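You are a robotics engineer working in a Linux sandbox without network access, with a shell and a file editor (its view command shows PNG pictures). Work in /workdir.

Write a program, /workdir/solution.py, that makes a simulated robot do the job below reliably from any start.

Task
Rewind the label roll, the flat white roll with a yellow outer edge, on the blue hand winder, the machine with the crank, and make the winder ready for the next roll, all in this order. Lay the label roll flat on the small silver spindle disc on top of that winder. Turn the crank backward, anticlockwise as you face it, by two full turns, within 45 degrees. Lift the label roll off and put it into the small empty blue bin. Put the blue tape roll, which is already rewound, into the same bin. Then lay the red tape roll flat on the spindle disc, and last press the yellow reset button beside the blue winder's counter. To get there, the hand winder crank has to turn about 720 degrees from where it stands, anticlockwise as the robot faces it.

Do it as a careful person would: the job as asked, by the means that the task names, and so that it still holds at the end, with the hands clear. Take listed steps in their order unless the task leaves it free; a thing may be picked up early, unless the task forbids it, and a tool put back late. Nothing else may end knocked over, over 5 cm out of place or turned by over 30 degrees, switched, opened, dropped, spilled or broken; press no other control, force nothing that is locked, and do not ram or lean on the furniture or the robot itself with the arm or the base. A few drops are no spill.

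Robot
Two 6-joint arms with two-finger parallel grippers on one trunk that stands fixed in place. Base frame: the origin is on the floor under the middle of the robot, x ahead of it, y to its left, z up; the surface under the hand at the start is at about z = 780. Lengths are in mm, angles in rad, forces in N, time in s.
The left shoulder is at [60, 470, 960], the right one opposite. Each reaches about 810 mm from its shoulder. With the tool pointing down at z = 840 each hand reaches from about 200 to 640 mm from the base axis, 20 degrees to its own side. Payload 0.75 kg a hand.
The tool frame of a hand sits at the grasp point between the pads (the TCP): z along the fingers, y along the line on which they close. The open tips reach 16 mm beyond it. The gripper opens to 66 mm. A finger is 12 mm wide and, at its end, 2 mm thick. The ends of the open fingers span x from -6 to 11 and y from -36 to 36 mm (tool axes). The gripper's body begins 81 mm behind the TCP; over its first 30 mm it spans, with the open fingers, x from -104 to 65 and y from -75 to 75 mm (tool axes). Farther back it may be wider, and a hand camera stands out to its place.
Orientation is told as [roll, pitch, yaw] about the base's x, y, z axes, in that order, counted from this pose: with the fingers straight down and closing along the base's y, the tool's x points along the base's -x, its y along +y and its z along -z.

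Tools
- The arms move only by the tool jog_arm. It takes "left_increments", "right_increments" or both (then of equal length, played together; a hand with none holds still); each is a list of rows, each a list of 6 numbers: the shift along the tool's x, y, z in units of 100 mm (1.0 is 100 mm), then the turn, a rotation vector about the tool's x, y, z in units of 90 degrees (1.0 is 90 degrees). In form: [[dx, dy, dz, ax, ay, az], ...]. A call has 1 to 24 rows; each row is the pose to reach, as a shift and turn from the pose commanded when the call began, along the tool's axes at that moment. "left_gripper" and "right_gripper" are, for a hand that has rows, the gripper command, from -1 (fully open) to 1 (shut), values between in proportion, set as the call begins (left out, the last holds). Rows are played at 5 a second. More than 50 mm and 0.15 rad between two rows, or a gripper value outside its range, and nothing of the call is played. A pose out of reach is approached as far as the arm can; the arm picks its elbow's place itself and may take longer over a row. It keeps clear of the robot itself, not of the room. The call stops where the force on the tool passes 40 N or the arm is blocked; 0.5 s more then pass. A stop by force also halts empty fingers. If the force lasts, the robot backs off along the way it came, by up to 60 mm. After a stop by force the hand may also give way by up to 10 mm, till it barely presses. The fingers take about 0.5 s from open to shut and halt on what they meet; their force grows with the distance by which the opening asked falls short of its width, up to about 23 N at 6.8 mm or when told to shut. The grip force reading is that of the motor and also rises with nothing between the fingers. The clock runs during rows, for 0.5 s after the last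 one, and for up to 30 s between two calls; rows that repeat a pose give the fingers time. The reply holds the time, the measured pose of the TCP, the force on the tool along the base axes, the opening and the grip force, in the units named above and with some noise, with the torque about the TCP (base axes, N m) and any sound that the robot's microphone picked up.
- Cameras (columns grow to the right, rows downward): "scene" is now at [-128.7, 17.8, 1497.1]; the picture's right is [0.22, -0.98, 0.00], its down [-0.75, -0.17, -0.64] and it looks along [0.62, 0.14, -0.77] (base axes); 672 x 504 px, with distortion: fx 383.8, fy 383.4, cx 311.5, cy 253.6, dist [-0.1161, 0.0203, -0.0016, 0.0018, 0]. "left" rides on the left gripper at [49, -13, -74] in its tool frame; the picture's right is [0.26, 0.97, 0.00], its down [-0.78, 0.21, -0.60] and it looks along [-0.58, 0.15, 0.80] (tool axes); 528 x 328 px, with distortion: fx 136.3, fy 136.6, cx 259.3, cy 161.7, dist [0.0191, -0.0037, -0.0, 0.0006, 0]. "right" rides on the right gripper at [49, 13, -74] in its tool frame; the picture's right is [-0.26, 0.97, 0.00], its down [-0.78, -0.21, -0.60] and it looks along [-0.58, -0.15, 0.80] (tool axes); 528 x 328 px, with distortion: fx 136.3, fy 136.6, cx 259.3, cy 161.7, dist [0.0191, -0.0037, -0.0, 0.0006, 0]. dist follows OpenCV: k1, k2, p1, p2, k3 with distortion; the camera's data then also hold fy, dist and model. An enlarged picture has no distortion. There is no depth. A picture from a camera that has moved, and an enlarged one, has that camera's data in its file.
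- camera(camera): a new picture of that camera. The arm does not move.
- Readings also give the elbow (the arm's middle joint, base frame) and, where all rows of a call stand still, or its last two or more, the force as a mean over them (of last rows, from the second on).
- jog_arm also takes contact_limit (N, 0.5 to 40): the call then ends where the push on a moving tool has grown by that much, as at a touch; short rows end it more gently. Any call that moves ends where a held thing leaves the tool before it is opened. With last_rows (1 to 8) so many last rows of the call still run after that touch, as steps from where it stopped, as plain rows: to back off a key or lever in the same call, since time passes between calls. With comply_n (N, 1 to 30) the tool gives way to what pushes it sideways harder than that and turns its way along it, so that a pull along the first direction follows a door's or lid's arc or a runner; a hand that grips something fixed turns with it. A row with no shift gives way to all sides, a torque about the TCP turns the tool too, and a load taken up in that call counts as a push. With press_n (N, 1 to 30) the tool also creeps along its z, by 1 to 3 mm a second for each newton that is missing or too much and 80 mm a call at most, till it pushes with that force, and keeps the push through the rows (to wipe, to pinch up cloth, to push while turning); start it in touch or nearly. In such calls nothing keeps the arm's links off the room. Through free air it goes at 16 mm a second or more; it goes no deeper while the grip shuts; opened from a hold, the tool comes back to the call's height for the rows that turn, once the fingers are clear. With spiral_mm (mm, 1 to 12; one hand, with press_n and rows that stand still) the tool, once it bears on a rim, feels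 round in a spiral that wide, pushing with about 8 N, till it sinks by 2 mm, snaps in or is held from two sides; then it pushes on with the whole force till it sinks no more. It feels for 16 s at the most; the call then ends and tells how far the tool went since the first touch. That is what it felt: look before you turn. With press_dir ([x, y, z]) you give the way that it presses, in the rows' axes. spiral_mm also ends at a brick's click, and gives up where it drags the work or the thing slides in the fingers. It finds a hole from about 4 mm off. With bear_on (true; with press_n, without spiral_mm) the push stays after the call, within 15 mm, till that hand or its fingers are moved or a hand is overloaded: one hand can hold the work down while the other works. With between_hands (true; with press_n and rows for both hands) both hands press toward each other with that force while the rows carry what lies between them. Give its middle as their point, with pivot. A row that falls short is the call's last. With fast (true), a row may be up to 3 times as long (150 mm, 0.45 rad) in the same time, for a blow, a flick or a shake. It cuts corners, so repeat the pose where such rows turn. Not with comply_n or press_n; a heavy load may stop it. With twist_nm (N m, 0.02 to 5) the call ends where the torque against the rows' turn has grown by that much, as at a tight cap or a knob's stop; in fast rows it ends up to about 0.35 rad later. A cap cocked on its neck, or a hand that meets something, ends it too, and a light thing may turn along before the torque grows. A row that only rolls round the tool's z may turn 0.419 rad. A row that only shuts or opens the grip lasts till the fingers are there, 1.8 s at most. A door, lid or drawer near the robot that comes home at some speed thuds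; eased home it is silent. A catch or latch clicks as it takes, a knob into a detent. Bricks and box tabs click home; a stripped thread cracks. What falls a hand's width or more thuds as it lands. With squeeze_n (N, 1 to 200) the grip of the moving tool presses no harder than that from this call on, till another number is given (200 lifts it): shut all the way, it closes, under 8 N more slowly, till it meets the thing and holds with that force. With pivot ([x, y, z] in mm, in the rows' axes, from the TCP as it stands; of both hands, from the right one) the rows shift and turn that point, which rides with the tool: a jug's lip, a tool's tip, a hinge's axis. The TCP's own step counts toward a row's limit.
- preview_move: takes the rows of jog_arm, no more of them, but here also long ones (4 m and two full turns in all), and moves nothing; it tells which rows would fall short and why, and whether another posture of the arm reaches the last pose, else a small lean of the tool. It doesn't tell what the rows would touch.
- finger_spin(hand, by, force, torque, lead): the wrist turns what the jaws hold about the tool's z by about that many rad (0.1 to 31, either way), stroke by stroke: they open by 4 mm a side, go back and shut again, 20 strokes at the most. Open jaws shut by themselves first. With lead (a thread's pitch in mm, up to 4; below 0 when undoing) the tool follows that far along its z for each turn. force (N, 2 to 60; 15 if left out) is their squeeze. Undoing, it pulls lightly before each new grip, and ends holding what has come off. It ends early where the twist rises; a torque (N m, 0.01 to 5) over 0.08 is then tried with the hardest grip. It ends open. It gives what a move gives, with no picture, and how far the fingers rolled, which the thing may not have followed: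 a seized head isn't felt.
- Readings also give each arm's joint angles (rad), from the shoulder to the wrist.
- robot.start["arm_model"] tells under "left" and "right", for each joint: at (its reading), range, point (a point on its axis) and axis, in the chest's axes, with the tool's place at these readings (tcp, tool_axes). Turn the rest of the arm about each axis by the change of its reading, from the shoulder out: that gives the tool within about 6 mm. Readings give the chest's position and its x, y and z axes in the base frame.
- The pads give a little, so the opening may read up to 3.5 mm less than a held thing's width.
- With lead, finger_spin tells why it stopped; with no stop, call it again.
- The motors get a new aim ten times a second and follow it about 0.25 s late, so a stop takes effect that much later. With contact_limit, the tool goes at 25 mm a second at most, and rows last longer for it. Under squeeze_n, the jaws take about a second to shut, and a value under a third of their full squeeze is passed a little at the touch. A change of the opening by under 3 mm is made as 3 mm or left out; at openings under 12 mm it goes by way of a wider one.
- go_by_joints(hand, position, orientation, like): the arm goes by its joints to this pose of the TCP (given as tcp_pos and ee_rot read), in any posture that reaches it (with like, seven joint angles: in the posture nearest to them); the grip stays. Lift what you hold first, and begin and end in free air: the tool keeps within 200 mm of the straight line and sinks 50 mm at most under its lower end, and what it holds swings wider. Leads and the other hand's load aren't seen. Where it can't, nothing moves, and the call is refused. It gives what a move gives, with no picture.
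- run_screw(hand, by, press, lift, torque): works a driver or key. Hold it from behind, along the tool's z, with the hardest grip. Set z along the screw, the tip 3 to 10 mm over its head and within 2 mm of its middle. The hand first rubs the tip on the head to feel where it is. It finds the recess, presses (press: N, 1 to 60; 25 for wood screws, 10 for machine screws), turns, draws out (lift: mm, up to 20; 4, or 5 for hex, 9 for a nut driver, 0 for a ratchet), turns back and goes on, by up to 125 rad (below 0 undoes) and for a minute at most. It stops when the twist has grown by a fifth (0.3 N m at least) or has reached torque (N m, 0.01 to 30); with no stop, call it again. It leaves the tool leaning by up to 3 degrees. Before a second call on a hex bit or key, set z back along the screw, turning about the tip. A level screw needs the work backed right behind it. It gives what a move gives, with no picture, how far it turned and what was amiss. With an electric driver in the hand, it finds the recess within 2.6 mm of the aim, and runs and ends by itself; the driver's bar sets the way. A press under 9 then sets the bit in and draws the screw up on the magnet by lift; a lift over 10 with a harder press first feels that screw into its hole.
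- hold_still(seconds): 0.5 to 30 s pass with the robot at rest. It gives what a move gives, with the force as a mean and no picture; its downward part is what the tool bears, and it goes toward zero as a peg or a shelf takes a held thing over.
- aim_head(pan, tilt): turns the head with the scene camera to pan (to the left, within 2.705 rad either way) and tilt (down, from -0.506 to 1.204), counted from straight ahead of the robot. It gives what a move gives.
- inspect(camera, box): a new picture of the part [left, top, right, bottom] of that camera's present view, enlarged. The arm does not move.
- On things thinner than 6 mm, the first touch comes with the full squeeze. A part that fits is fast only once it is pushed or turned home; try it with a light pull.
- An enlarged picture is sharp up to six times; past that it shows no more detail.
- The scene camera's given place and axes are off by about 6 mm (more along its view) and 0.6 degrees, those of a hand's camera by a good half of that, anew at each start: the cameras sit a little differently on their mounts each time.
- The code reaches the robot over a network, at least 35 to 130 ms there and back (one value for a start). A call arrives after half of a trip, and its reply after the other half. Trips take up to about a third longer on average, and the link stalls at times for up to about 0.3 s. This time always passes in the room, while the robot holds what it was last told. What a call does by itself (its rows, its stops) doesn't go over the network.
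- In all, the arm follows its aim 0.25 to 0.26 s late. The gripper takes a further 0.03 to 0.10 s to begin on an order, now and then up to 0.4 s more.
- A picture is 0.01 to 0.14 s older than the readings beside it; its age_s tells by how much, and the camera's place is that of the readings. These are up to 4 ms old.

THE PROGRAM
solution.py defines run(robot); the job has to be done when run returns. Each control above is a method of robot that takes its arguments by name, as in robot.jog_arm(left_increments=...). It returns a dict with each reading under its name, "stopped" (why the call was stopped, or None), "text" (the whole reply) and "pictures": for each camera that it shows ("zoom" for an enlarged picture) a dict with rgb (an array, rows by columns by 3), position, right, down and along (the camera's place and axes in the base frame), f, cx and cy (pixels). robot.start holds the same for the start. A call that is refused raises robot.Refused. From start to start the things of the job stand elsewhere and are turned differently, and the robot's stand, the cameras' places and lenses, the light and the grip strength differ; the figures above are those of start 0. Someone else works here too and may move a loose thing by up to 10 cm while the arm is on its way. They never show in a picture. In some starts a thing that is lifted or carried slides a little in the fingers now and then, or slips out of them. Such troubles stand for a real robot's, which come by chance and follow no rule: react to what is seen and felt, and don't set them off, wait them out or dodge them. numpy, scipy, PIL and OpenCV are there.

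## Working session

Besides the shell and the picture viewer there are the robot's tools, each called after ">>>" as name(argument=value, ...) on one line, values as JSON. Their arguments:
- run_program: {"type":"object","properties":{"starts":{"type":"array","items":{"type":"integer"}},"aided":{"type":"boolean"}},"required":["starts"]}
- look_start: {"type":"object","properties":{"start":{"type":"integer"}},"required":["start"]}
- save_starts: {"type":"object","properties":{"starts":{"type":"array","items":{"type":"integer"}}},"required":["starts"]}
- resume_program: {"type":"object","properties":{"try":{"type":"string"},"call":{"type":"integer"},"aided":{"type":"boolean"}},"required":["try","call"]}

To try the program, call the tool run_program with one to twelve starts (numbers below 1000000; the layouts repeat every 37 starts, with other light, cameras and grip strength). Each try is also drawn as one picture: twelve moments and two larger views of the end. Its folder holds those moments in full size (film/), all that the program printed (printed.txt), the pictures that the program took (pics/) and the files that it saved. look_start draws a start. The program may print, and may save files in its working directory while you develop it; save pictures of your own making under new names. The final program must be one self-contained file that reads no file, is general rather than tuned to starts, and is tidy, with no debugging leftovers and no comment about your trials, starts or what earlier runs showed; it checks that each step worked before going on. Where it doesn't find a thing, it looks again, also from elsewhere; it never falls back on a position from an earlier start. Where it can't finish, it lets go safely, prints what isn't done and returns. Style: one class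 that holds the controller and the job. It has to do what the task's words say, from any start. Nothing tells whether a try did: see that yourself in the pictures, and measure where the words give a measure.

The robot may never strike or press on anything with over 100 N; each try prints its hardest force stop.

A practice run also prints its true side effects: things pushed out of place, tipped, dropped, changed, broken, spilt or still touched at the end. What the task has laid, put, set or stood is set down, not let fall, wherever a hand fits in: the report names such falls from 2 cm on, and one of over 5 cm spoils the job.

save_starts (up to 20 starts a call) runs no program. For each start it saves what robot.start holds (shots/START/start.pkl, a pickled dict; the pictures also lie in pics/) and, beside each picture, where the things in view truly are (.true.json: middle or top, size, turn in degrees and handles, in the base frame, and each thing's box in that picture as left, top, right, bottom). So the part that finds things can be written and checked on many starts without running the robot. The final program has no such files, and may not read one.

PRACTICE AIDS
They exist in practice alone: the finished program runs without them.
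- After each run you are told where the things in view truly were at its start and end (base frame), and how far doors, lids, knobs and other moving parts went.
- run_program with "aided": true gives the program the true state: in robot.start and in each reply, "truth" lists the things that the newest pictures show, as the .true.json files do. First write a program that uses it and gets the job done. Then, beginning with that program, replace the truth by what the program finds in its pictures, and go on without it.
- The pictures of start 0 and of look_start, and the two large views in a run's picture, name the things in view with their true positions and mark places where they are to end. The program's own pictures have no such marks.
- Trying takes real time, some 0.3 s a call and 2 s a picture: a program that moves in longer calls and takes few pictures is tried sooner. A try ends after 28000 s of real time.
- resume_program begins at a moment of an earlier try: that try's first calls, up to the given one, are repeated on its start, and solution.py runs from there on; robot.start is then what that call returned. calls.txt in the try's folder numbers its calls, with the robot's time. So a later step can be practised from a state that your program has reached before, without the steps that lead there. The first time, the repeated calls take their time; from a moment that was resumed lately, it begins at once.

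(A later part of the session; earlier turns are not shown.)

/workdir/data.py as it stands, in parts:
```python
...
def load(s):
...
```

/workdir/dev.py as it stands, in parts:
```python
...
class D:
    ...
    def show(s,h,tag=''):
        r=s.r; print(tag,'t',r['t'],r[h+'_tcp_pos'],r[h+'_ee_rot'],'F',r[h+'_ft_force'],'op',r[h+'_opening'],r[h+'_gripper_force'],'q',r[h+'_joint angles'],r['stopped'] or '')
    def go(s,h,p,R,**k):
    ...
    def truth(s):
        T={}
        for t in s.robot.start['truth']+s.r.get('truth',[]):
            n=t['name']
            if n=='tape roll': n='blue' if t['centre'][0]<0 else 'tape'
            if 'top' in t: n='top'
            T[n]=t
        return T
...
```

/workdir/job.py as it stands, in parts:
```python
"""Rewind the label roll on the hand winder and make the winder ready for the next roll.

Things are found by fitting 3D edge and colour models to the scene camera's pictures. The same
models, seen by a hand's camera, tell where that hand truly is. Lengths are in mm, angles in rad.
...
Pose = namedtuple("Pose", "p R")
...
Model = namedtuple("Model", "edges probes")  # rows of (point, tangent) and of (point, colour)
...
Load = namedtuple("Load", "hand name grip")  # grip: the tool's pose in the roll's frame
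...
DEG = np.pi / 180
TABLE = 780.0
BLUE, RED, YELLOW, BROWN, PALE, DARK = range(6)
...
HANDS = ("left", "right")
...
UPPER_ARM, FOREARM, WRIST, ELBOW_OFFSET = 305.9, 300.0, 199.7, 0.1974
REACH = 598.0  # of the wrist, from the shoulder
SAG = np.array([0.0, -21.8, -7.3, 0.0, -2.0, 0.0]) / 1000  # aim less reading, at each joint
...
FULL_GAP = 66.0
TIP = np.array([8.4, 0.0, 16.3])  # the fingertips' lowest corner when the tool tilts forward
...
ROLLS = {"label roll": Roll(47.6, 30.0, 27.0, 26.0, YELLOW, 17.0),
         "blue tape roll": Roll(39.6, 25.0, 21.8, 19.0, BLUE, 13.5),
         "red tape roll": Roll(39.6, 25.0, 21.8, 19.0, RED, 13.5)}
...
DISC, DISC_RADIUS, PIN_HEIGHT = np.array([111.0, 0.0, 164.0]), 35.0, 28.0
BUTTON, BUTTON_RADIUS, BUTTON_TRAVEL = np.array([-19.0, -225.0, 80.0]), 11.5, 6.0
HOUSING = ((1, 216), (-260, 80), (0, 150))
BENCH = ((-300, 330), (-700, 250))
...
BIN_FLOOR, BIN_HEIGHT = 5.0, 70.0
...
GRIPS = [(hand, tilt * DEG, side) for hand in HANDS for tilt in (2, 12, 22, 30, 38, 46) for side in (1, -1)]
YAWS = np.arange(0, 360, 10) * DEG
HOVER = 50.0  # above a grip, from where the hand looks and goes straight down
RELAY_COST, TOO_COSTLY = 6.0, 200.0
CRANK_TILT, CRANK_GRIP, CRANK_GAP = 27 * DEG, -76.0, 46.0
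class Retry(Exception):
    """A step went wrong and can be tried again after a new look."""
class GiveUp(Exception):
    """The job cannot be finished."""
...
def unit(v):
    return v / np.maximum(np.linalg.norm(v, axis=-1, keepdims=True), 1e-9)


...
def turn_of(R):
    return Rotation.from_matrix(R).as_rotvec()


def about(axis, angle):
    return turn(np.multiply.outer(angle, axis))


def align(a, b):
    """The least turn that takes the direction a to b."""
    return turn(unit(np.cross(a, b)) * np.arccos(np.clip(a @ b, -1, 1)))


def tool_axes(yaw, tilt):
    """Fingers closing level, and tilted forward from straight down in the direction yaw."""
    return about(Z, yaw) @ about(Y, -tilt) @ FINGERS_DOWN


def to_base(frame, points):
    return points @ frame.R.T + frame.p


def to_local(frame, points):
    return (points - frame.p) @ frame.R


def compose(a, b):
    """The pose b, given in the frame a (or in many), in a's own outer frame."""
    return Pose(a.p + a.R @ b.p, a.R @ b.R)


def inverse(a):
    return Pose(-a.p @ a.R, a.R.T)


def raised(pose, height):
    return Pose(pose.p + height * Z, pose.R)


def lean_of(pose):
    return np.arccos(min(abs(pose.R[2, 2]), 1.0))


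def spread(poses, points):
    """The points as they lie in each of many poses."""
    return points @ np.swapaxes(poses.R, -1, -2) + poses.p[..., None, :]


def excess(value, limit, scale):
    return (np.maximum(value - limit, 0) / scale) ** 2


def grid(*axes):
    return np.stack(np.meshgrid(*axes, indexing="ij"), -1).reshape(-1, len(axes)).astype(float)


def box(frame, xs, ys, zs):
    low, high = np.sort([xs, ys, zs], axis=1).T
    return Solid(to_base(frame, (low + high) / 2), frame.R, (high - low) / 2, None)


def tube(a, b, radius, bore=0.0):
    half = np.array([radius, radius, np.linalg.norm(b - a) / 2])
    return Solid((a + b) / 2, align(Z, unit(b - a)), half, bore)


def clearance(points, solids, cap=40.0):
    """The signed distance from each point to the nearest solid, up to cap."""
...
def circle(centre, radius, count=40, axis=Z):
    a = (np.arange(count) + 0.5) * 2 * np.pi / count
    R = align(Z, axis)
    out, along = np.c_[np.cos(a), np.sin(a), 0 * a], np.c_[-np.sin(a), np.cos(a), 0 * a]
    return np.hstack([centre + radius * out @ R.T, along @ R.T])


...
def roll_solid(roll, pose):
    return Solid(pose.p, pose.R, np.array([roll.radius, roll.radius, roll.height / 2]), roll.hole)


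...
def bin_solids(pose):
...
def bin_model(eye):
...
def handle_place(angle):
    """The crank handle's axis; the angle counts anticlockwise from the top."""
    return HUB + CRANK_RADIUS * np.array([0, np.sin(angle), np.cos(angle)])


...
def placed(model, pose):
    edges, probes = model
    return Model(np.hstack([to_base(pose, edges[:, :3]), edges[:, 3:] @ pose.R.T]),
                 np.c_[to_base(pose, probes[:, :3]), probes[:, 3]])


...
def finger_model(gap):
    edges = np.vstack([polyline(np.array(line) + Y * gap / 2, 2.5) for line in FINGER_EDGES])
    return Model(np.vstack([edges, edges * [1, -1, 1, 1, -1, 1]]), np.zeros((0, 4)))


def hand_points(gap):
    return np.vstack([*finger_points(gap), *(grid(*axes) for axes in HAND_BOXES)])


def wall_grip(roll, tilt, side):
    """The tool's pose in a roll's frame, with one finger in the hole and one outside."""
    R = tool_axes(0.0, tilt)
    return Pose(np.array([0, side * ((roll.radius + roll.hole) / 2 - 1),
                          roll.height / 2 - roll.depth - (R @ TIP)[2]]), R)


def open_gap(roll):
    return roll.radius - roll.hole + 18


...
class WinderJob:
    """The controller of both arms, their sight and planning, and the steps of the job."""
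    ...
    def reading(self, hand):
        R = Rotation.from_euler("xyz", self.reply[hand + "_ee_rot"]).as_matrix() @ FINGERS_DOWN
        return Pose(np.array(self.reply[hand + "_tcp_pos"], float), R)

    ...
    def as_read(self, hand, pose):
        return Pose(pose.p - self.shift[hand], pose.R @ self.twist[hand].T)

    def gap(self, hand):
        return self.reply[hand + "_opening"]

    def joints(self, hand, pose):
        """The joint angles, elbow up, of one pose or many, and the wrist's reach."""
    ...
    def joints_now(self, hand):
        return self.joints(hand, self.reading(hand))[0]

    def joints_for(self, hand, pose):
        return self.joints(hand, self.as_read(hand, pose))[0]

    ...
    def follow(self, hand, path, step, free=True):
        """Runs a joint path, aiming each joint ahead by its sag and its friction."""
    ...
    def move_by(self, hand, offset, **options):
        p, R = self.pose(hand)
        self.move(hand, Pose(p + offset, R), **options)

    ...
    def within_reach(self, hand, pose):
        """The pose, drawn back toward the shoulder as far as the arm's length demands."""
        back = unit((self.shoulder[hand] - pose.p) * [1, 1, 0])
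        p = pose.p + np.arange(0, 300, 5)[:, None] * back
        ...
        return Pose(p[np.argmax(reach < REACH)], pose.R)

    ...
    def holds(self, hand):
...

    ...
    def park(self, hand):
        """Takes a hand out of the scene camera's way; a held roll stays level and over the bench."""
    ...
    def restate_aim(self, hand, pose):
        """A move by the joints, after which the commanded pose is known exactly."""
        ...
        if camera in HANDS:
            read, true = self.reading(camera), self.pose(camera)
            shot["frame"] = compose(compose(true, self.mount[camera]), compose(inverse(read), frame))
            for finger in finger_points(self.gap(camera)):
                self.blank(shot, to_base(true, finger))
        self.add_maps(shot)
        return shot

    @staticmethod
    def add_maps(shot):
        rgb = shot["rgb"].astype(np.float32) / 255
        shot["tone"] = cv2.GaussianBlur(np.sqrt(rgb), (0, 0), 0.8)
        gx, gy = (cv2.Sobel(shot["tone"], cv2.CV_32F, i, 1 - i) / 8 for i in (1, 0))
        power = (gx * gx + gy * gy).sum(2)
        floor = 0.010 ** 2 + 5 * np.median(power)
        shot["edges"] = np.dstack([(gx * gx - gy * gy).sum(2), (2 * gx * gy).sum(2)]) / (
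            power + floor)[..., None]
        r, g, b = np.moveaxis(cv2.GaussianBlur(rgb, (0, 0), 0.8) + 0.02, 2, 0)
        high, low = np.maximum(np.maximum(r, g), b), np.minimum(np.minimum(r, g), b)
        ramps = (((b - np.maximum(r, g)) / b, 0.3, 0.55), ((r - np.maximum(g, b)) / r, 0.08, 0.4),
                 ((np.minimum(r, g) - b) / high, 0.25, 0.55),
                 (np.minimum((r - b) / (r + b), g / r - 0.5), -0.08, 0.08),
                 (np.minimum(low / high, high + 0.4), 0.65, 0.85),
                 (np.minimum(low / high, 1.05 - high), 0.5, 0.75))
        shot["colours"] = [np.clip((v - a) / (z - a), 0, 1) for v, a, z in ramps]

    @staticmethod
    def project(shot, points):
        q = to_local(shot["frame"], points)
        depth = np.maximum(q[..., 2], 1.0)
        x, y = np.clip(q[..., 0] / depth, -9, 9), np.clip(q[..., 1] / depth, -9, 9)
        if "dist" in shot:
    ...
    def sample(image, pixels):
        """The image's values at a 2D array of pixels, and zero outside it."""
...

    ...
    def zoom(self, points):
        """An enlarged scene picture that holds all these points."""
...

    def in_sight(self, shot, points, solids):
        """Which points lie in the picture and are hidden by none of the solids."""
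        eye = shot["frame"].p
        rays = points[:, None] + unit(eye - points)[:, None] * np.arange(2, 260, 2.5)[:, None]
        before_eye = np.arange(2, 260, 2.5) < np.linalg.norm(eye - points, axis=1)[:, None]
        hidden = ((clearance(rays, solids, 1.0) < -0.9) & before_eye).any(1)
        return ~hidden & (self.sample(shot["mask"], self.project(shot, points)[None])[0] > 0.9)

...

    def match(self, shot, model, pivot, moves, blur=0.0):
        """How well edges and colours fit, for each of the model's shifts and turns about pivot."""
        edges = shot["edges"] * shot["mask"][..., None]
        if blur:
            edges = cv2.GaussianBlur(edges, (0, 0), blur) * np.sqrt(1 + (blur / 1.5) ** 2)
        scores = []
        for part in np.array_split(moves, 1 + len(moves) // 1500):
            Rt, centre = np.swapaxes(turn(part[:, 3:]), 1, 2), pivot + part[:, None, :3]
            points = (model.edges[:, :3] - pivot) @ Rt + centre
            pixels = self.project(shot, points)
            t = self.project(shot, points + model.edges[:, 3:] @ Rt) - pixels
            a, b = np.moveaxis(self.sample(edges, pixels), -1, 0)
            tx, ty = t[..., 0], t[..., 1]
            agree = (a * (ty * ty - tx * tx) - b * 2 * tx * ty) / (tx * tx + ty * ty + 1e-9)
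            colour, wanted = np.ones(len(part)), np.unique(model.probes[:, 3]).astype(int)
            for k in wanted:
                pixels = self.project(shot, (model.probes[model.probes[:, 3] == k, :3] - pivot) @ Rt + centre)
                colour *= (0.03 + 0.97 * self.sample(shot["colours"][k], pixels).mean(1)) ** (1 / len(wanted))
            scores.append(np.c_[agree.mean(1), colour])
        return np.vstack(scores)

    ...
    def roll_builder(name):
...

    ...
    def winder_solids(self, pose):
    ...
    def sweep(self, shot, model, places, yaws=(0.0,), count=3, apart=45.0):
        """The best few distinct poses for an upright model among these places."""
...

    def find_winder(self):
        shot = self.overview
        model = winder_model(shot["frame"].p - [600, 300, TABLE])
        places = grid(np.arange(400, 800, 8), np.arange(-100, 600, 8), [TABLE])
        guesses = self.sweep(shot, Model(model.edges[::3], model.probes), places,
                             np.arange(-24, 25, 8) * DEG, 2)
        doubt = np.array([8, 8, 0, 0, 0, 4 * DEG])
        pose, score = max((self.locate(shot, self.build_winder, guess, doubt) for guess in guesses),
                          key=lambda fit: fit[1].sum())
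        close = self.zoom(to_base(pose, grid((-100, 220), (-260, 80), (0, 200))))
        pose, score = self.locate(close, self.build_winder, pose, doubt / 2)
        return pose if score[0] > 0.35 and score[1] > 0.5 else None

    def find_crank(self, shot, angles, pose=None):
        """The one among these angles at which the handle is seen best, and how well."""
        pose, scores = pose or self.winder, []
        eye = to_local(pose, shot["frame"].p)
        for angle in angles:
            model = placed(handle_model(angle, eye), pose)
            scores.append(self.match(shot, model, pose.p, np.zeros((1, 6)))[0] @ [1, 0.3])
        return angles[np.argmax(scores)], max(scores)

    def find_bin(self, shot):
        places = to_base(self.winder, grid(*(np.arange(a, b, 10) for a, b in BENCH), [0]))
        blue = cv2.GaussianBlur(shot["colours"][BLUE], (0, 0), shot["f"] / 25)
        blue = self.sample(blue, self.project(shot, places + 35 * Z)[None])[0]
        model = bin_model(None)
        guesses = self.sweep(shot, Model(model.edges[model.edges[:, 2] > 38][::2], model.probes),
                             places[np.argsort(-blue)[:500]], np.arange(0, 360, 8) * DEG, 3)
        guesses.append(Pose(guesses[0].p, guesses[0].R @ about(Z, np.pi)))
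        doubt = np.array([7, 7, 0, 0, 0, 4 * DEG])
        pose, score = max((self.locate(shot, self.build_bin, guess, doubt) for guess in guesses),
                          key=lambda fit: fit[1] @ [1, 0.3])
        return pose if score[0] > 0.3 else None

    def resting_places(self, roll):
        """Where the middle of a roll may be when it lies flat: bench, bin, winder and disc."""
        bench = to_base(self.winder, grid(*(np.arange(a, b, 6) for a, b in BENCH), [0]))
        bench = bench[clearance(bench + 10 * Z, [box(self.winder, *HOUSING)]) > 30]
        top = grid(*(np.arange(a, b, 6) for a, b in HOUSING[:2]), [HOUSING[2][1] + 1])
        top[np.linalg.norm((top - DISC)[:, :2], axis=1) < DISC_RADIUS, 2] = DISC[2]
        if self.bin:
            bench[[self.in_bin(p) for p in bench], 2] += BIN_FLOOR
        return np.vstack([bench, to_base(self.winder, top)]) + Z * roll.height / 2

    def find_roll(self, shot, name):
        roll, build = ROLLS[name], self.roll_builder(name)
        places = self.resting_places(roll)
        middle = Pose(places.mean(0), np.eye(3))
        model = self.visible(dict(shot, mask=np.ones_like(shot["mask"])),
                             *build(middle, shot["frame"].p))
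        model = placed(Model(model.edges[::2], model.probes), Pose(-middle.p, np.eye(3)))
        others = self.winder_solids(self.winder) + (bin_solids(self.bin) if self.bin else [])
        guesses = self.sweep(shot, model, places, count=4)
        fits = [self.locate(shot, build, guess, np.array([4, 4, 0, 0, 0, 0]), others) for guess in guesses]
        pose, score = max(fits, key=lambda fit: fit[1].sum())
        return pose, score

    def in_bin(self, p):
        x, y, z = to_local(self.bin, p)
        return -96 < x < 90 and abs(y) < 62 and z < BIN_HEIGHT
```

```bash
cd /workdir; python3 - <<'E'
s=open('job.py').read()
a=s.index('    def find_bin(self, shot):')
s=s[:a]+'''    def find_bin(self, shot):
        places = to_base(self.winder, grid(*(np.arange(a, b, 10) for a, b in BENCH), [0]))
        blue = cv2.GaussianBlur(shot["colours"][BLUE], (0, 0), shot["f"] / 25)
        blue = self.sample(blue, self.project(shot, places + 35 * Z)[None])[0]
        model = bin_model(None)
        guesses = self.sweep(shot, Model(model.edges[model.edges[:, 2] > 38][::2], model.probes),
                             places[np.argsort(-blue)[:500]], np.arange(0, 360, 8) * DEG, 3)
        doubt = np.array([7, 7, 0, 0, 0, 4 * DEG])
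        fits = [self.locate(shot, self.build_bin, guess, doubt) for guess in guesses]
        first = max(fits, key=lambda fit: fit[1].prod())[0]
        fits += [self.locate(shot, self.build_bin, compose(first, Pose(x * X, about(Z, np.pi))), doubt)
                 for x in (-30, 0, 30)]
        pose, score = max(fits, key=lambda fit: fit[1] @ [1, 0.3])
        return pose if score[0] > 0.35 and score[1] > 0.4 else None

    def in_bin(self, p):
        x, y, z = np.moveaxis(to_local(self.bin, p), -1, 0)
        return (-96 < x) & (x < 90) & (np.abs(y) < 62) & (z < BIN_HEIGHT)

    def resting_places(self, roll):
        """Where the middle of a roll may be when it lies flat: bench, bin, winder and disc."""
        bench = to_base(self.winder, grid(*(np.arange(a, b, 6) for a, b in BENCH), [0]))
        bench = bench[clearance(bench + 10 * Z, [box(self.winder, *HOUSING)]) > 30]
        bench[self.in_bin(bench), 2] += BIN_FLOOR
        top = grid(*(np.arange(a, b, 6) for a, b in HOUSING[:2]), [HOUSING[2][1] + 1])
        top[np.linalg.norm((top - DISC)[:, :2], axis=1) < DISC_RADIUS, 2] = DISC[2]
        return np.vstack([bench, to_base(self.winder, top)]) + Z * roll.height / 2

    def find_roll(self, shot, name, places, doubt, guesses=(), count=4):
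        """The pose of a roll that lies near one of these places or guesses, or None."""
        build = self.roll_builder(name)
        middle = Pose(places.mean(0), np.eye(3))
        model, solids = build(middle, shot["frame"].p)
        model = Model(*(rows[~self.hidden(shot, rows[:, :3], solids)] for rows in model))
        model = placed(Model(model.edges[::2], model.probes), inverse(middle))
        guesses = [*guesses, *self.sweep(shot, model, places, count=count)]
        others = self.winder_solids(self.winder) + bin_solids(self.bin)
        fits = [self.locate(shot, build, guess, doubt, others) for guess in guesses]
        pose, score = max(fits, key=lambda fit: fit[1].prod())
        return pose if score[0] > 0.35 and score[1] > 0.28 else None

    def find_litter(self, shot):
        """Small loose things on the bench, seen by their thin dark lines."""
        xs, ys = np.arange(BENCH[0][0] - 10, -10, 2.0), np.arange(*BENCH[1], 2.0)
        places = to_base(self.winder, grid(xs, ys, [4]))
        tone = shot["tone"][..., 1:].mean(2)
        lines = cv2.morphologyEx(tone, cv2.MORPH_BLACKHAT, np.ones((7, 7), np.uint8))
        lines = self.sample(lines, self.project(shot, places).reshape(len(xs), len(ys), 2))
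        marked = np.flatnonzero(lines > 0.035)
        solids = [s._replace(half=s.half + 8, bore=None) for s in self.solids()]
        marked = marked[~self.hidden(shot, places[marked], solids)] if len(marked) else marked
        image = np.zeros(lines.shape, np.uint8)
        image.flat[marked] = 1
        image = cv2.dilate(image, np.ones((5, 5), np.uint8))
        _, _, stats, middles = cv2.connectedComponentsWithStats(image)
        middles = middles[(stats[:, 2:4].min(1) > 12) & (stats[:, 2:4].max(1) < 45)]
        feet = to_base(self.winder, np.c_[xs[0] + 2 * middles[:, 1], ys[0] + 2 * middles[:, 0],
                                          np.zeros(len(middles))])
        return [tube(foot, foot + 9 * Z, 26) for foot in feet]

    def face(self, pan):
        self.reply = self.robot.aim_head(pan=pan, tilt=0.8)
        self.overview = self.picture("scene")

    def survey(self):
        """Parks the hands and finds the bin, the rolls and the litter anew."""
        for hand in HANDS:
            self.park(hand)
        shot = self.zoom(to_base(self.winder, grid((BENCH[0][0], 230), (-640, 130), (0, 60))))
        before, self.bin = self.bin, self.find_bin(shot) or self.find_bin(self.picture("scene"))
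        if self.bin is None:
            self.bin = before
            raise Retry("the bin is not in sight")
        known, self.rolls = self.rolls, {}
        doubt = np.array([4, 4, 1.5, 2 * DEG, 2 * DEG, 0])
        for name, roll in ROLLS.items():
            if self.load and self.load.name == name:
                continue
            last = [known[name]] if name in known else []
            stowed = last and before and np.abs(to_local(before, last[0].p)[:2] / [90, 62]).max() < 1
            if stowed:
                last = [compose(compose(self.bin, inverse(before)), last[0])]
            pose = self.find_roll(shot, name, self.resting_places(roll), doubt, last)
            if pose or stowed:
                self.rolls[name] = pose or last[0]
        self.litter = []
        self.litter = self.find_litter(shot)

    def lies(self, name, goal):
        """Whether a roll is known to lie in the bin, or flat on the disc."""
        pose = self.rolls.get(name)
        if pose is None or goal == "bin":
            return pose is not None and self.in_bin(pose.p)
        offset = to_local(self.winder, pose.p) - DISC - Z * ROLLS[name].height / 2
        return np.linalg.norm(offset[:2]) < 15 and abs(offset[2]) < 8 and lean_of(pose) < 10 * DEG

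    # ------------------------------------------------------------------- the hands' own sight

    def calibrate_camera(self, hand):
        """Learns from the open fingers in its picture how a hand's camera is mounted."""
        self.set_gap(hand, FULL_GAP)
        shot, tool = self.picture(hand), self.pose(hand)
        shot["mask"][:] = 1
        model = finger_model(self.gap(hand))
        seen, score = self.locate(shot, lambda pose, eye: (placed(model, pose), []), tool,
                                  np.array([4, 4, 4] + [0.4 * DEG] * 3))
        if score[0] > 0.6:
            self.mount[hand] = compose(compose(inverse(seen), tool), self.mount[hand])

    def correct(self, hand, seen, known):
        """A thing at known showed at seen: the hand is out by as much."""
        true, read = compose(compose(known, inverse(seen)), self.pose(hand)), self.reading(hand)
        self.shift[hand], self.twist[hand] = true.p - read.p, read.R.T @ true.R

    def load_solids(self, hand):
        if not self.holds(hand):
            return []
        solid = roll_solid(ROLLS[self.load.name], compose(self.pose(hand), inverse(self.load.grip)))
        return [solid._replace(half=solid.half + 3, bore=0.0)]

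    def sight_load(self, shot):
        """Measures how the held roll hangs in the fingers."""
        hand, name, grip = self.load
        tool = self.pose(hand)
        seen, score = self.locate(shot, self.roll_builder(name), compose(tool, inverse(grip)),
                                  np.array([4, 4, 4, 7 * DEG, 7 * DEG, 0]))
        if score[0] > 0.35:
            self.load = Load(hand, name, compose(inverse(seen), tool))

    def sight(self, hand, build, pose, mm, degrees):
        """Where a large thing shows in a hand's camera; also gives the picture."""
        shot = self.picture(hand)
        if self.holds(hand):
            self.sight_load(shot)
        others = self.load_solids(hand) + [roll_solid(ROLLS[n], p) for n, p in self.rolls.items()]
        near = self.pose(hand).p
        anchor = Pose(to_local(pose, near), pose.R.T)  # the hand's errors turn about the hand
        doubt = np.array([mm] * 3 + [degrees * DEG] * 3)
        for widen in (1.0, 1.8):
            seen, score = self.locate(shot, lambda at, eye: build(compose(at, inverse(anchor)), eye),
                                      Pose(near, np.eye(3)), doubt * widen, others)
            if score[0] > 0.4:
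                return compose(seen, inverse(anchor)), shot
        raise Retry(f"the {hand} camera does not show what it should")

    def sight_winder(self, hand, mm=7.0, degrees=2.0):
        """Finds out from the winder where a hand is; gives the picture, placed accordingly."""
        seen, shot = self.sight(hand, self.build_winder, self.winder, mm, degrees)
        self.correct(hand, seen, self.winder)
        shot["frame"] = compose(compose(self.winder, inverse(seen)), shot["frame"])
        return shot

    def sight_bin(self, hand, mm=7.0, degrees=2.0):
        seen = self.sight(hand, self.build_bin, self.bin, mm, degrees)[0]
        if np.linalg.norm(seen.p - self.bin.p) > 45 or abs(turn_of(seen.R @ self.bin.R.T)[2]) > 14 * DEG:
            raise Retry("the bin has been moved")
        self.correct(hand, seen, self.bin)

    def see_roll(self, hand, name, span):
        """Where a roll shows in a hand's camera, up to about span from its known place."""
        known, steps = self.rolls[name], np.arange(-span, span + 1, 5)
        places = known.p + grid(steps, steps, (-12, 0, 12))
        doubt = np.array([5, 5, 5, 3 * DEG, 3 * DEG, 0])
        seen = self.find_roll(self.picture(hand), name, places, doubt, [known], 2)
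        if seen is None:
            raise Retry(f"the {name} is not where it was")
        return Pose(seen.p, align(known.R[:, 2], seen.R[:, 2]) @ known.R)

    def sight_roll(self, hand, name, span):
        """Small differences are the hand's own errors; beyond them the roll has been moved."""
        known, seen = self.rolls[name], self.see_roll(hand, name, span)
        offset = (seen.p - known.p) * [1, 1, 0]
        moved = unit(offset) * max(np.linalg.norm(offset) - 18, 0)
        self.rolls[name] = Pose(known.p + moved, known.R)
        self.correct(hand, seen, self.rolls[name])
        if np.linalg.norm(moved) > 20:
            raise Retry(f"the {name} has been moved")

    # ------------------------------------------------------------------------------ planning

    def costs(self, hand, poses, points, solids, way_in=HOVER * Z):
        """What speaks against each of many tool poses: reach, wrist and nearness to things."""
        cost = np.zeros(len(poses.p))
        for p in (poses.p, poses.p + way_in):
            q, reach = self.joints(hand, self.as_read(hand, Pose(p, poses.R)))
            cost += (excess(reach, 540, 45) + excess(reach, REACH - 6, 2) + excess(-reach, -260, 20)
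                     + excess(-q[:, 4], -0.55, 0.25) + excess(-q[:, 4], -0.28, 0.02)
                     + excess(q[:, 4], 1.9, 0.05) + excess(np.abs(q[:, 3]), 0.5, 0.8)
                     + excess(np.abs(q[:, 3]), 1.4, 0.05) + excess(np.abs(q[:, 5]), 0.6, 1.2)
                     + excess(np.abs(q[:, 5]), 2.3, 0.05))
        fair = np.flatnonzero(cost < TOO_COSTLY)
        if len(fair):
            cloud = spread(Pose(poses.p[fair], poses.R[fair]), points)
            wanted = 6 + np.clip(-points[:, 2] / 6, 0, 14)  # more room away from the fingertips
            room = np.minimum(clearance(cloud, solids, 20), cloud[..., 2] - TABLE + 2)
            lack = ((wanted - room) / wanted).max(1)
            cost[fair] += excess(lack, 0, 0.4) + excess(lack, 0.85, 0.04)
        return cost

    def best_yaw(self, hand, grip, place, gap, solids):
        """The least cost of a grip on a roll at this place, and the roll's frame for it."""
        frames = Pose(place.p, place.R @ about(Z, YAWS))
        cost = self.costs(hand, compose(frames, grip), hand_points(gap), solids)
        return cost.min(), Pose(place.p, frames.R[cost.argmin()])

    def grip_costs(self, name, place):
        roll, solids = ROLLS[name], self.solids(but=name)
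        return np.array([self.best_yaw(hand, wall_grip(roll, tilt, side), place, open_gap(roll), solids)[0]
                         + (tilt / 0.8) ** 2 for hand, tilt, side in GRIPS])

    def goal_places(self, name, goal):
        """Where a roll may be laid. In the bin the first goes to the back, the second beside it."""
        roll = ROLLS[name]
        if goal == "disc":
            return [Pose(to_base(self.winder, DISC + Z * roll.height / 2), np.eye(3))]
        inside = [(to_local(self.bin, pose.p), ROLLS[n].radius) for n, pose in self.rolls.items()
                  if n != name and self.in_bin(pose.p)]
        back, side = roll.radius - 92, 56 - roll.radius
        spots = grid(np.arange(back, 88 - roll.radius, 2), (-side, side), [BIN_FLOOR + roll.height / 2])
        room = np.full(len(spots), 4.0)
        for p, radius in inside:
            room = np.minimum(room, np.linalg.norm((spots - p)[:, :2], axis=1) - radius - roll.radius)
        good = spots[room > room.max() - 1.5]
        return [Pose(to_base(self.bin, good[good[:, 1] == y][0]), np.eye(3)) for y in np.unique(good[:, 1])]

    def relay_places(self, name):
        """Free places on the bench, where one hand can leave a roll for another grip."""
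        roll = ROLLS[name]
        spots = to_base(self.winder, grid(np.arange(BENCH[0][0] + 85, 200, 10), np.arange(-500, 60, 10), [0]))
        room = clearance(spots[:, None] + np.outer([5, 35, 66], Z), self.solids(but=name), 130).min(1)
        score = room - roll.radius - 0.15 * np.abs(spots[:, 1]) - 0.1 * np.maximum(spots[:, 0] - 450, 0)
        score[room < roll.radius + 12] = -np.inf
        places = []
        while len(places) < 10 and np.isfinite(score.max()):
            best = spots[score.argmax()]
            cost = excess(roll.radius + 35 - room[score.argmax()], 0, 8)
            places.append((Pose(best + Z * roll.height / 2, np.eye(3)), cost))
            score[np.linalg.norm(spots - best, axis=1) < 45] = -np.inf
        return places

    def destinations(self, name, goal):
        """Each place to take a roll to: its kind, pose, the cost after it and its grips' costs."""
        options = [(goal, place, 0.0, self.grip_costs(name, place)) for place in self.goal_places(name, goal)]
        direct = np.min([option[3] for option in options], 0)
        for place, cramped in self.relay_places(name):
            costs = self.grip_costs(name, place)
            options.append(("bench", place, RELAY_COST + cramped + (costs + direct).min(), costs))
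        return options

    # -------------------------------------------------------------------------- moving a roll

    def pick(self, name, options):
        roll = ROLLS[name]
        onward = np.min([after + costs for _, _, after, costs in options], 0)
        total = self.grip_costs(name, self.rolls[name]) + onward
        if total.min() > 2 * TOO_COSTLY:
            raise Retry(f"there is no way to take the {name}")
        hand, tilt, side = GRIPS[total.argmin()]
        grip = wall_grip(roll, tilt, side)
        self.rolls[name] = self.best_yaw(hand, grip, self.rolls[name], open_gap(roll), self.solids(name))[1]
        self.set_gap(hand, open_gap(roll))
        self.travel(hand, raised(compose(self.rolls[name], grip), HOVER + 10))
        for span, height in ((110, roll.depth + 14), (30, 0)):
            self.sight_roll(hand, name, span)
            goal = compose(self.rolls[name], grip)
            self.move(hand, raised(goal, roll.depth + 14), within=2.5)
            self.move(hand, raised(goal, height), step=6, within=2.5)
        self.set_gap(hand, 0)
        del self.rolls[name]
        if not 6 < self.gap(hand) < roll.radius - roll.hole + 7:
            self.set_gap(hand, open_gap(roll))
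            raise Retry(f"the grip missed the {name}")
        self.load = Load(hand, name, grip)
        self.move(hand, raised(goal, HOVER), step=10)
        self.sight_load(self.picture(hand))

    def put(self, options):
        """Takes the held roll to the best of these places and sets it down there."""
        hand, name, grip = self.load
        roll, solids, plans = ROLLS[name], self.solids(), []
        for kind, place, after, _ in options:
            for lean in np.array([0, -5, 5, -10, 10]) * DEG:
                leant = compose(Pose(Z * roll.radius * abs(lean), about(Y, lean)), grip)
                cost, frame = self.best_yaw(hand, leant, place, open_gap(roll) - 6, solids)
                plans.append((cost + after + (lean / 0.1) ** 2, kind, frame, lean))
        cost, kind, frame, lean = min(plans, key=lambda plan: plan[0])
        aside = 3.0 * np.sign(grip.p[1]) * (kind == "disc")  # keeps the inner finger off the pin
        frame = compose(frame, Pose(np.array([0, aside, roll.radius * abs(lean)]), about(Y, lean)))
        heights = {"disc": (HOVER, PIN_HEIGHT + 10, 10), "bin": (85, 72, 25), "bench": (HOVER, 18)}[kind]
        self.travel(hand, self.within_reach(hand, raised(compose(frame, self.load.grip), heights[0])))
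        for stage, height in enumerate(heights[1:]):
            if kind == "bench":
                self.sight_load(self.picture(hand))
            else:
                sight = self.sight_winder if kind == "disc" else self.sight_bin
                sight(hand, *((11.0, 3.0) if stage == 0 else (4.0, 1.5)))
            goal = compose(frame, self.load.grip)
            self.move(hand, raised(goal, heights[stage] if stage else height), within=2.5)
            self.move(hand, raised(goal, height), step=8, within=2.5)
        self.push(hand, raised(goal, heights[-1]), -Z, heights[-1] + 25, 7.0)
        self.release()

    def push(self, hand, start, direction, length, lag):
        """Feels along a line till the tool trails by lag, and relaxes; gives how far it got."""
        for distance in np.arange(4.0, length + lag, 4.0):
            self.move(hand, Pose(start.p + distance * direction, start.R), step=60, free=False)
            got = (self.pose(hand).p - start.p) @ direction
            if distance - got > lag:
                break
        self.relax(hand)
        return got

    def relax(self, hand):
        """Takes the load off the arm without moving it."""
        self.follow(hand, self.joints_now(hand), 60, free=False)

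    def release(self):
        hand, name, grip = self.load
        pose = compose(self.pose(hand), inverse(grip))
        self.set_gap(hand, self.gap(hand) + 14)
        self.load = None
        self.rolls[name] = Pose(pose.p, np.eye(3))
        self.move_by(hand, 20 * Z, step=6)
        self.move(hand, self.within_reach(hand, raised(self.pose(hand), HOVER - 15)))

    def withdraw(self):
        """Takes both hands back from where a step went wrong."""
        if self.load and self.gap(self.load.hand) < 4:
            self.load = None
        for hand in HANDS:
            pose = self.pose(hand)
            if clearance(to_base(pose, hand_points(0)), self.solids()).min() < 25 or pose.p[2] < TABLE + 50:
                if not self.holds(hand):
                    self.set_gap(hand, max(self.gap(hand), 36))
                way = Z if self.holds(hand) else unit(Z * 0.5 - pose.R[:, 2])
                self.move(hand, self.within_reach(hand, Pose(pose.p + 40 * way, pose.R)), step=8)

    def persist(self, step, *arguments, tries=10):
        """Repeats a step, with a new look each time, till it reports that it is done."""
        trouble = None
        for _ in range(tries):
            try:
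                if trouble:
                    trouble = None
                    self.withdraw()
                if step(*arguments):
                    return
            except (Retry, self.robot.Refused) as why:
                trouble = why
                print(f"Trying again: {why}")
        raise GiveUp(trouble or "it does not come out right")

    def bring(self, name, goal):
        """One leg of a roll's way to the disc or the bin; true if it is there already."""
        self.survey()
        if self.lies(name, goal):
            return True
        if not self.load and name not in self.rolls:
            raise Retry(f"the {name} is not in sight")
        options = self.destinations(name, goal)
        if not self.load:
            self.pick(name, options)
        self.put(options)
        return False

    # ---------------------------------------------------------------------- crank and button

    def crank_pose(self, angle, lean, back=0.0):
        """The tool on the crank's handle, leaning sideways about it, or drawn back from it."""
        R = self.winder.R @ about(X, lean) @ tool_axes(0.0, CRANK_TILT)
        p = to_base(self.winder, handle_place(angle) + CRANK_GRIP * X)
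        return Pose(p - (3 + back) * R[:, 2], R)

    def read_crank(self, shot, span):
        """Updates the crank's angle, taking it to be within span of what it was."""
        angle, score = self.find_crank(shot, self.crank + np.arange(-span, span, DEG))
        if score < 0.45:
            raise Retry("the crank's handle is not in sight")
        self.crank = angle

    def look_at_crank(self):
        self.park("left")
        self.read_crank(self.zoom(to_base(self.winder, grid((-100, 0), (-80, 80), (10, 160)))), np.pi)

    def stroke_end(self, goal):
        """Strokes are quarter turns that end on the diagonals, where the hand has room."""
        way = np.sign(goal - self.crank)
        diagonal = (np.round((self.crank + way * 70 * DEG) / (np.pi / 2) - 0.5) + 0.5) * np.pi / 2
        return self.crank + way * min(abs(diagonal - self.crank), abs(goal - self.crank), 100 * DEG)

    def sweep_handle(self, hand, angles, leans, back, **options):
        path = [self.joints_for(hand, self.crank_pose(angle, lean, back))
                for angle, lean in zip(np.linspace(*angles, 13), np.linspace(*leans, 13))]
        self.follow(hand, path[1:], **options)

    def wind(self, goal):
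        """Turns the crank toward an angle; true if it is there already.

        The handle is fixed to its crank, so the hand turns with it and grips anew for each stroke.
        """
        hand, lean = "left", None
        self.look_at_crank()
        if abs(goal - self.crank) < 12 * DEG:
            return True
        self.set_gap(hand, CRANK_GAP)
        for _ in range(14):
            if abs(goal - self.crank) < 8 * DEG:
                break
            end = self.stroke_end(goal)
            before, lean = lean, (end - self.crank) / 2
            if before is None:
                self.travel(hand, self.crank_pose(self.crank, lean, 60))
                self.sight_winder(hand, 11.0, 3.0)
                self.move(hand, self.crank_pose(self.crank, lean, 22))
            else:
                self.sweep_handle(hand, (self.crank, self.crank), (-before, lean), 22, step=20)
            self.read_crank(self.sight_winder(hand), 50 * DEG)
            end = self.crank + np.clip(end - self.crank, -100 * DEG, 100 * DEG)
            self.move(hand, self.crank_pose(self.crank, lean), step=8, within=3)
            self.set_gap(hand, 0)
            if not 10 < self.gap(hand) < 26:
                raise Retry("the grip missed the crank's handle")
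            start, self.crank = self.crank, (self.crank + end) / 2
            self.sweep_handle(hand, (start, end), (lean, lean - end + start), 0, step=13, free=False)
            self.crank, lean = end, end - start - lean
            self.relax(hand)
            self.set_gap(hand, CRANK_GAP)
            self.move_by(hand, -22 * self.pose(hand).R[:, 2], step=10)
        self.move_by(hand, -35 * self.pose(hand).R[:, 2])
        return False

    def press_reset(self):
        """Presses the button with the shut fingertips; true if it was felt to go home."""
        hand, inward = "left", self.winder.R[:, 0]
        self.survey()
        self.set_gap(hand, 0)
        R = np.array([self.winder.R @ tool_axes(*a) for a in grid(np.arange(-40, 21, 10), (55, 62, 69, 76)) * DEG])
        p = to_base(self.winder, BUTTON + 3 * Z) - R @ (TIP * [0, 0, 1])
        cost = self.costs(hand, Pose(p - 12 * inward, R), hand_points(0), self.solids(), -45 * inward)
        best = np.argmin(cost + 8 * (1 - R[:, :, 2] @ inward))
        touch = Pose(p[best], R[best])
        self.travel(hand, Pose(touch.p - 55 * inward, touch.R))
        for doubt, distance in (((11.0, 3.0), 25), ((4.0, 1.5), 8)):
            self.sight_winder(hand, *doubt)
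            start = Pose(touch.p - distance * inward, touch.R)
            self.move(hand, start, step=8, within=2)
        got = self.push(hand, start, inward, distance + BUTTON_TRAVEL + 6, 20.0) - distance
        self.move(hand, Pose(touch.p - 50 * inward, touch.R), step=10)
        return abs(got - BUTTON_TRAVEL) < 4

    # ------------------------------------------------------------------------------- the job

    def get_ready(self):
        """Clears the view, finds the winder and learns the errors of the hands."""
        for hand in HANDS:
            self.restate_aim(hand, self.reading(hand))
            self.park(hand)
            self.calibrate_camera(hand)
        for pan in (0.12, 0.4, -0.2):
            self.face(pan)
            self.winder = self.find_winder()
            if self.winder:
                break
        else:
            raise Retry("the winder is not in sight")
        self.look_at_crank()
        self.survey()
        self.travel("left", compose(self.winder, Pose(np.array([-150.0, -40, 190]), tool_axes(-0.15, 30 * DEG))))
        self.sight_winder("left", 14.0, 3.5)
        self.shift["right"] = self.shift["left"] / 2  # the scene camera's error is common to both
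        return True

    def run(self):
        steps = {"get ready": (self.get_ready,),
                 "lay the label roll on the disc": (self.bring, "label roll", "disc"),
                 "turn the crank": (lambda: self.wind(wound),),
                 "put the label roll into the bin": (self.bring, "label roll", "bin"),
                 "put the blue tape roll into the bin": (self.bring, "blue tape roll", "bin"),
                 "lay the red tape roll on the disc": (self.bring, "red tape roll", "disc"),
                 "press the reset button": (self.press_reset,)}
        try:
            for title, step in list(steps.items()):
                if title == "lay the label roll on the disc":
                    wound = self.crank + 4 * np.pi
                self.persist(*step)
                del steps[title]
            self.survey()
        except (GiveUp, Retry) as why:
            print(f"Stopped: {why}. Not done: {'; '.join(steps)}.")
        else:
            print("The job is done.")


def run(robot):
    WinderJob(robot).run()
'''
def rep(a,b):
    global s
    assert s.count(a)==1,a
    s=s.replace(a,b)
a=s.index('    def in_sight(self'); b=s.index('    def match(self')
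s=s[:a]+'''    @staticmethod
    def hidden(shot, points, solids):
        """Which points lie behind one of the solids."""
        eye, steps = shot["frame"].p, np.arange(2, 260, 2.5)
        rays = points[:, None] + unit(eye - points)[:, None] * steps[:, None]
        before_eye = steps < np.linalg.norm(eye - points, axis=1)[:, None]
        return ((clearance(rays, solids, 1.0) < -0.9) & before_eye).any(1)

    def visible(self, shot, model, solids):
        def shown(points):
            framed = self.sample(shot["mask"], self.project(shot, points)[None])[0] > 0.9
            return framed & ~self.hidden(shot, points, solids)

        return Model(*(rows[shown(rows[:, :3])] if len(rows) else rows for rows in model))

'''+s[b:]
open('job.py','w').write(s)
E
cat > dbg.py <<'E'
"""dev wrapper: logs to log.txt, overlays to ov/, raw shots to shots.pkl"""
import os,sys,time,pickle,traceback,json
import numpy as np,cv2
import job
from job import *
np.set_printoptions(precision=1,suppress=True,linewidth=220)
def f(a,n=1): return '['+' '.join(f'{v:.{n}f}' for v in np.ravel(a))+']'
class Spy:
    def __init__(s,r,o): s._r=r; s._o=o; s.start=r.start; s.Refused=r.Refused; s.n=0; s.truth={}
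    def __getattr__(s,k):
        fn=getattr(s._r,k)
        def g(**kw):
            s.n+=1; r=fn(**kw)
            for t in r.get('truth') or []:
                if t['name'].startswith('hand winder') and 'now' in t: s.truth[t['name']]=t['now']
            s.last=r; return r
        return g
class Dbg(WinderJob):
    def __init__(s,robot):
        s.out=open('log.txt','w'); s.k=0; os.makedirs('ov',exist_ok=True); os.makedirs('raw',exist_ok=True); s.t0=time.process_time(); s.ov=None; s.depth=0
        super().__init__(Spy(robot,s))
    def log(s,*a): print(f"c{s.robot.n} t{s.reply.get('t',0):.0f}",' '*s.depth,*a,file=s.out,flush=True)
    def flush(s):
        if s.ov is not None: cv2.imwrite(f'ov/{s.k:03d}.jpg',s.ov)
    def picture(s,camera,region=None):
        s.flush(); sh=super().picture(camera,region); s.k+=1; sh['k']=s.k; sh['cam']=camera
        s.ov=cv2.resize(sh['rgb'][...,::-1],None,fx=2,fy=2,interpolation=cv2.INTER_CUBIC)
        if camera in HANDS:
            cs,_=cv2.findContours((sh['mask']<.5).astype(np.uint8),cv2.RETR_LIST,cv2.CHAIN_APPROX_SIMPLE); cv2.drawContours(s.ov,[c*2 for c in cs],-1,(0,128,255),1)
        cv2.putText(s.ov,str(s.k),(5,30),0,1,(0,255,255),2)
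        st={k:getattr(s,k) for k in('reply','aim','shift','twist','mount','load','winder','bin','crank','rolls','litter','shoulder')}
        st['reply']={k:v for k,v in st['reply'].items() if k not in('pictures','text')}
        raw={k:v for k,v in sh.items() if k not in('rgb','tone','edges','colours','mask')}
        raw['png']=cv2.imencode('.png',sh['rgb'])[1]; raw['mask']=cv2.imencode('.png',sh['mask'].astype(np.uint8))[1]
        pickle.dump((raw,st,s.robot.last.get('truth')),open(f'raw/{s.k:03d}.pkl','wb'))
        return sh
    def locate(s,shot,build,pose,doubt,others=(),**k):
        p,sc=super().locate(shot,build,pose,doubt,others,**k)
        s.fits=getattr(s,'fits',[])+[(p,sc)]
        if shot['k']==s.k and sc[0]>.3 and sc[1]>.25:
            m,so=build(p,shot['frame'].p); m=s.visible(shot,m,[*so,*others])
            for q in s.project(shot,m.edges[:,:3]): cv2.circle(s.ov,tuple(((q+.5)*2).astype(int)),1,(0,255,0) if sc[0]>.5 else (255,0,255),-1)
        return p,sc
    def correct(s,h,seen,known):
        a=s.pose(h); super().correct(h,seen,known); b=s.pose(h)
        s.log('corr',h[0],f(b.p-a.p),f(turn_of(b.R@a.R.T)/DEG),'shift',f(s.shift[h]),'tw',f(turn_of(s.twist[h])/DEG))
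    def move(s,h,goal,step=15.,within=None,free=True):
        n=s.robot.n; super().move(h,goal,step,within,free); p=s.pose(h)
        s.log('move',h[0],f(goal.p,0),'err',f(p.p-goal.p),f'{np.linalg.norm(turn_of(p.R@goal.R.T))/DEG:.1f}d','n',s.robot.n-n,'F',f(s.reply[h+'_ft_force'],0))
    def travel(s,h,goal):
        super().travel(h,goal); p=s.pose(h); q,r=s.joints(h,s.reading(h))
        s.log('travel',h[0],f(goal.p,0),'err',f(p.p-goal.p),f'tilt {np.arccos(-goal.R[2,2])/DEG:.0f} q',f(q,2),f'r{r:.0f} trim',f(s.trim[h]*1000,0))
    def set_gap(s,h,g):
        super().set_gap(h,g); s.log('gap',h[0],f'{g:.0f} ->',s.gap(h))
    def sight_load(s,shot):
        a=s.load.grip; s.fits=[]; super().sight_load(shot); b=s.load.grip
        d=compose(a,inverse(b)); s.log('load #%d'%s.k,f(s.fits[-1][1],2),'d',f(d.p),f(turn_of(d.R)/DEG),'grip',f(b.p),'gap',s.gap(s.load.hand))
    def find_litter(s,shot):
        L=super().find_litter(shot)
        for t in L:
            for q in s.project(shot,circle(t.p,26,16)[:,:3]): cv2.circle(s.ov,tuple(((q+.5)*2).astype(int)),2,(0,0,255),-1)
        return L
def wrap(name,post=None,pre=None):
    def g(s,*a,**k):
        if pre: s.log(name,pre(s,*a))
        s.fits=[]; s.depth+=bool(pre)
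        try: r=getattr(super(Dbg,s),name)(*a,**k)
        except Exception as e:
            s.log(name,'#%d'%s.k,'EXC',repr(e)[:160],[f(x[1],2) for x in s.fits[-6:]]); raise
        finally: s.depth-=bool(pre)
        if post: s.log(name,'#%d'%s.k,post(s,r,*a))
        return r
    setattr(Dbg,name,g)
P=lambda p:'None' if p is None else f(p.p,0)+f(turn_of(p.R)/DEG,0)
best=lambda s:[f(x[1],2) for x in sorted(s.fits,key=lambda x:-x[1].prod())[:3]]
wrap('find_roll',lambda s,r,sh,n,*a:f'{n} {P(r)} {best(s)}')
wrap('find_bin',lambda s,r,*a:f'{P(r)} {best(s)}')
wrap('find_winder',lambda s,r,*a:f'{P(r)} {f(s.fits[-1][1],2)}')
wrap('find_crank',lambda s,r,*a:f'{r[0]/DEG:.0f} {r[1]:.2f} exp {s.crank/DEG:.0f} truth {s.robot.truth.get("hand winder crank")}')
wrap('sight',lambda s,r,*a:f'{[f(x[1],2) for x in s.fits]}')
wrap('calibrate_camera',lambda s,r,h:f'{f(s.mount[h].p)} {f(s.fits[-1][1],2)}')
wrap('push',lambda s,r,*a:f'got {r:.1f} {s.robot.truth}')
wrap('destinations',lambda s,r,*a:' '.join(f'{k}{f(p.p[:2],0)}{af:.0f}+{c[:len(c)//2].min():.0f}/{c[len(c)//2:].min():.0f}' for k,p,af,c in r))
for n in('bring','pick','put','wind','press_reset','withdraw'): wrap(n,pre=lambda s,*a:' '.join(x for x in a if isinstance(x,str)))
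def run(robot,fn=None):
    j=Dbg(robot)
    try: (fn or Dbg.run)(j)
    except Exception:
        j.log(traceback.format_exc()); print(traceback.format_exc()[-500:])
    j.flush(); j.log('end cpu',time.process_time()-j.t0)
E
cat > solution.py <<'E'
import sys
sys.path.insert(0,'/workdir')
from dbg import run
E
python3 -c "import dbg"
```

```text
(no output)
```

>>> run_program(starts=[0], aided=true)

```text
start 0: the program ran to its end; ended at 623 s after 449 calls; force stops 10, the hardest at 40 N; side effects: hand winder reset is still touched; picture: runs/010_start0/film.png
truly, at the start (base frame, mm): tag roll middle [336.0, 92.0, 793.0], turned -46.0 degrees; hand winder spindle top [690.0, 340.0, 944.0], turned -90.0 degrees; hand winder crank middle [539.0, 340.0, 900.0], turned to -0.0 degrees (shut 0.0, open 360.0); wound bin middle [360.0, -115.0, 815.0], turned -180.0 degrees; tape roll middle [522.0, -25.0, 789.0], turned -99.0 degrees; tape roll middle [583.0, -128.0, 789.0], turned -90.0 degrees; hand winder reset button middle [566.0, 115.0, 860.0], slid to -0.0 (shut 0.0, open 6.0); wire offcut middle [309.0, 345.0, 784.0], turned 58.0 degrees; wire offcut middle [355.0, 210.0, 784.0], turned -1.0 degrees; slot liner former power switch middle [564.0, -460.0, 842.0], turned to 0.0 degrees (shut 0.0, open 90.0); wire offcut middle [440.0, 107.0, 784.0], turned -111.0 degrees; slot liner former guard middle [688.0, -505.0, 978.0], turned to -0.0 degrees (shut 0.0, open 95.0); hand winder spindle middle [690.0, 340.0, 939.0], turned to -0.0 degrees (shut 0.0, open 360.0)
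truly, at the end (base frame, mm): tag roll middle [359.0, -158.0, 797.0], turned -90.0 degrees; hand winder spindle top [690.0, 340.0, 944.0], turned -70.0 degrees; hand winder crank middle [539.0, 338.0, 900.0], turned to -716.7 degrees (shut 0.0, open 360.0); wound bin middle [360.0, -111.0, 815.0], turned 180.0 degrees; tape roll middle [344.0, -74.0, 793.0], turned -65.0 degrees; tape roll middle [686.0, 337.0, 953.0], turned -31.0 degrees; hand winder reset button middle [571.0, 115.0, 860.0], slid to 5.4 (shut 0.0, open 6.0); wire offcut middle [440.0, 107.0, 784.0], turned -111.0 degrees; wire offcut middle [355.0, 210.0, 784.0], turned -1.0 degrees; hand winder spindle middle [690.0, 340.0, 939.0], turned to -4300.3 degrees (shut 0.0, open 360.0); coil winding bench second drawer middle [467.0, 240.0, 627.0], slid to 0.0 (shut 0.0, open 340.0); slot liner former power switch middle [564.0, -460.0, 842.0], turned to 0.0 degrees (shut 0.0, open 90.0); wire spool middle [830.0, 0.0, 825.0], turned -180.0 degrees; wire offcut middle [309.0, 345.0, 784.0], turned 58.0 degrees; wire spool middle [830.0, -120.0, 825.0], turned -180.0 degrees; slot liner former guard middle [688.0, -505.0, 978.0], turned to -0.0 degrees (shut 0.0, open 95.0)
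truly, parts that move: hand winder crank turns from 0 (shut) to 360 (open) degrees: -0 at the start, -717.3 to 0.4 on the way, -716.7 at the end; hand winder reset button slides from 0 (shut) to 6 (open) mm: -0 at the start, -0 to 6 on the way, 5.4 at the end; slot liner former power switch turns from 0 (shut) to 90 (open) degrees: 0 at the start, 0 to 0 on the way, 0 at the end; slot liner former guard turns from 0 (shut) to 95 (open) degrees: -0 at the start, -0 to -0 on the way, -0 at the end; hand winder spindle turns from 0 (shut) to 360 (open) degrees: -0 at the start, -4303.9 to 2.3 on the way, -4300.3 at the end; coil winder start button slides from 0 (shut) to 6 (open) mm: -0 at the start, -0 to -0 on the way, -0 at the end; coil winder reset button slides from 0 (shut) to 6 (open) mm: -0 at the start, -0 to -0 on the way, -0 at the end; slot liner former start button slides from 0 (shut) to 6 (open) mm: -0 at the start, -0 to -0 on the way, -0 at the end
Trying again: the crank's handle is not in sight
Trying again: the crank's handle is not in sight
Trying again: the crank's handle is not in sight
Trying again: stopped in row 1 (left hand): the force on the tool passed its limit at 40 N (the readings are from after the stop); the commanded pose is now the measured one
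Trying again: stopped in row 1 (left hand): the force on the tool passed its limit at 40 N (the readings are from after the stop); the commanded pose is now the measured one
Trying again: stopped in row 1 (left hand): the force on the tool passed its limit at 40 N (the readings are from after the stop); the commanded pose is now the measured one
Trying again: stopped in row 1 (left hand): the force on the tool passed its limit at 40 N (the readings are from after the stop); the commanded pose is now the measured one
Trying again: stopped in row 1 (left hand): the force on the tool passed its limit at 40 N (the readings are from after the stop); the commanded pose is now the measured one
Trying again: stopped in row 1 (left hand): the force on the tool passed its limit at 40 N (the readings are from after the stop); the commanded pose is now the measured one
Trying again: stopped in row 1 (left hand): the force on the tool passed its limit at 40 N (the readings are from after the stop); the commanded pose is now the measured one
Trying again: stopped in row 1 (left hand): the force on the tool passed its limit at 40 N (the readings are from after the stop); the commanded pose is now the measured one
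Trying again: stopped in row 1 (left hand): the force on the tool passed its limit at 40 N (the readings are from after the stop); the commanded pose is now the measured one
Trying again: stopped in row 1 (left hand): the force on the tool passed its limit at 40 N (the readings are from after the stop); the commanded pose is now the measured one
Stopped: stopped in row 1 (left hand): the force on the tool passed its limit at 40 N (the readings are from after the stop); the commanded pose is now the measured one. Not done: press the reset button.
```

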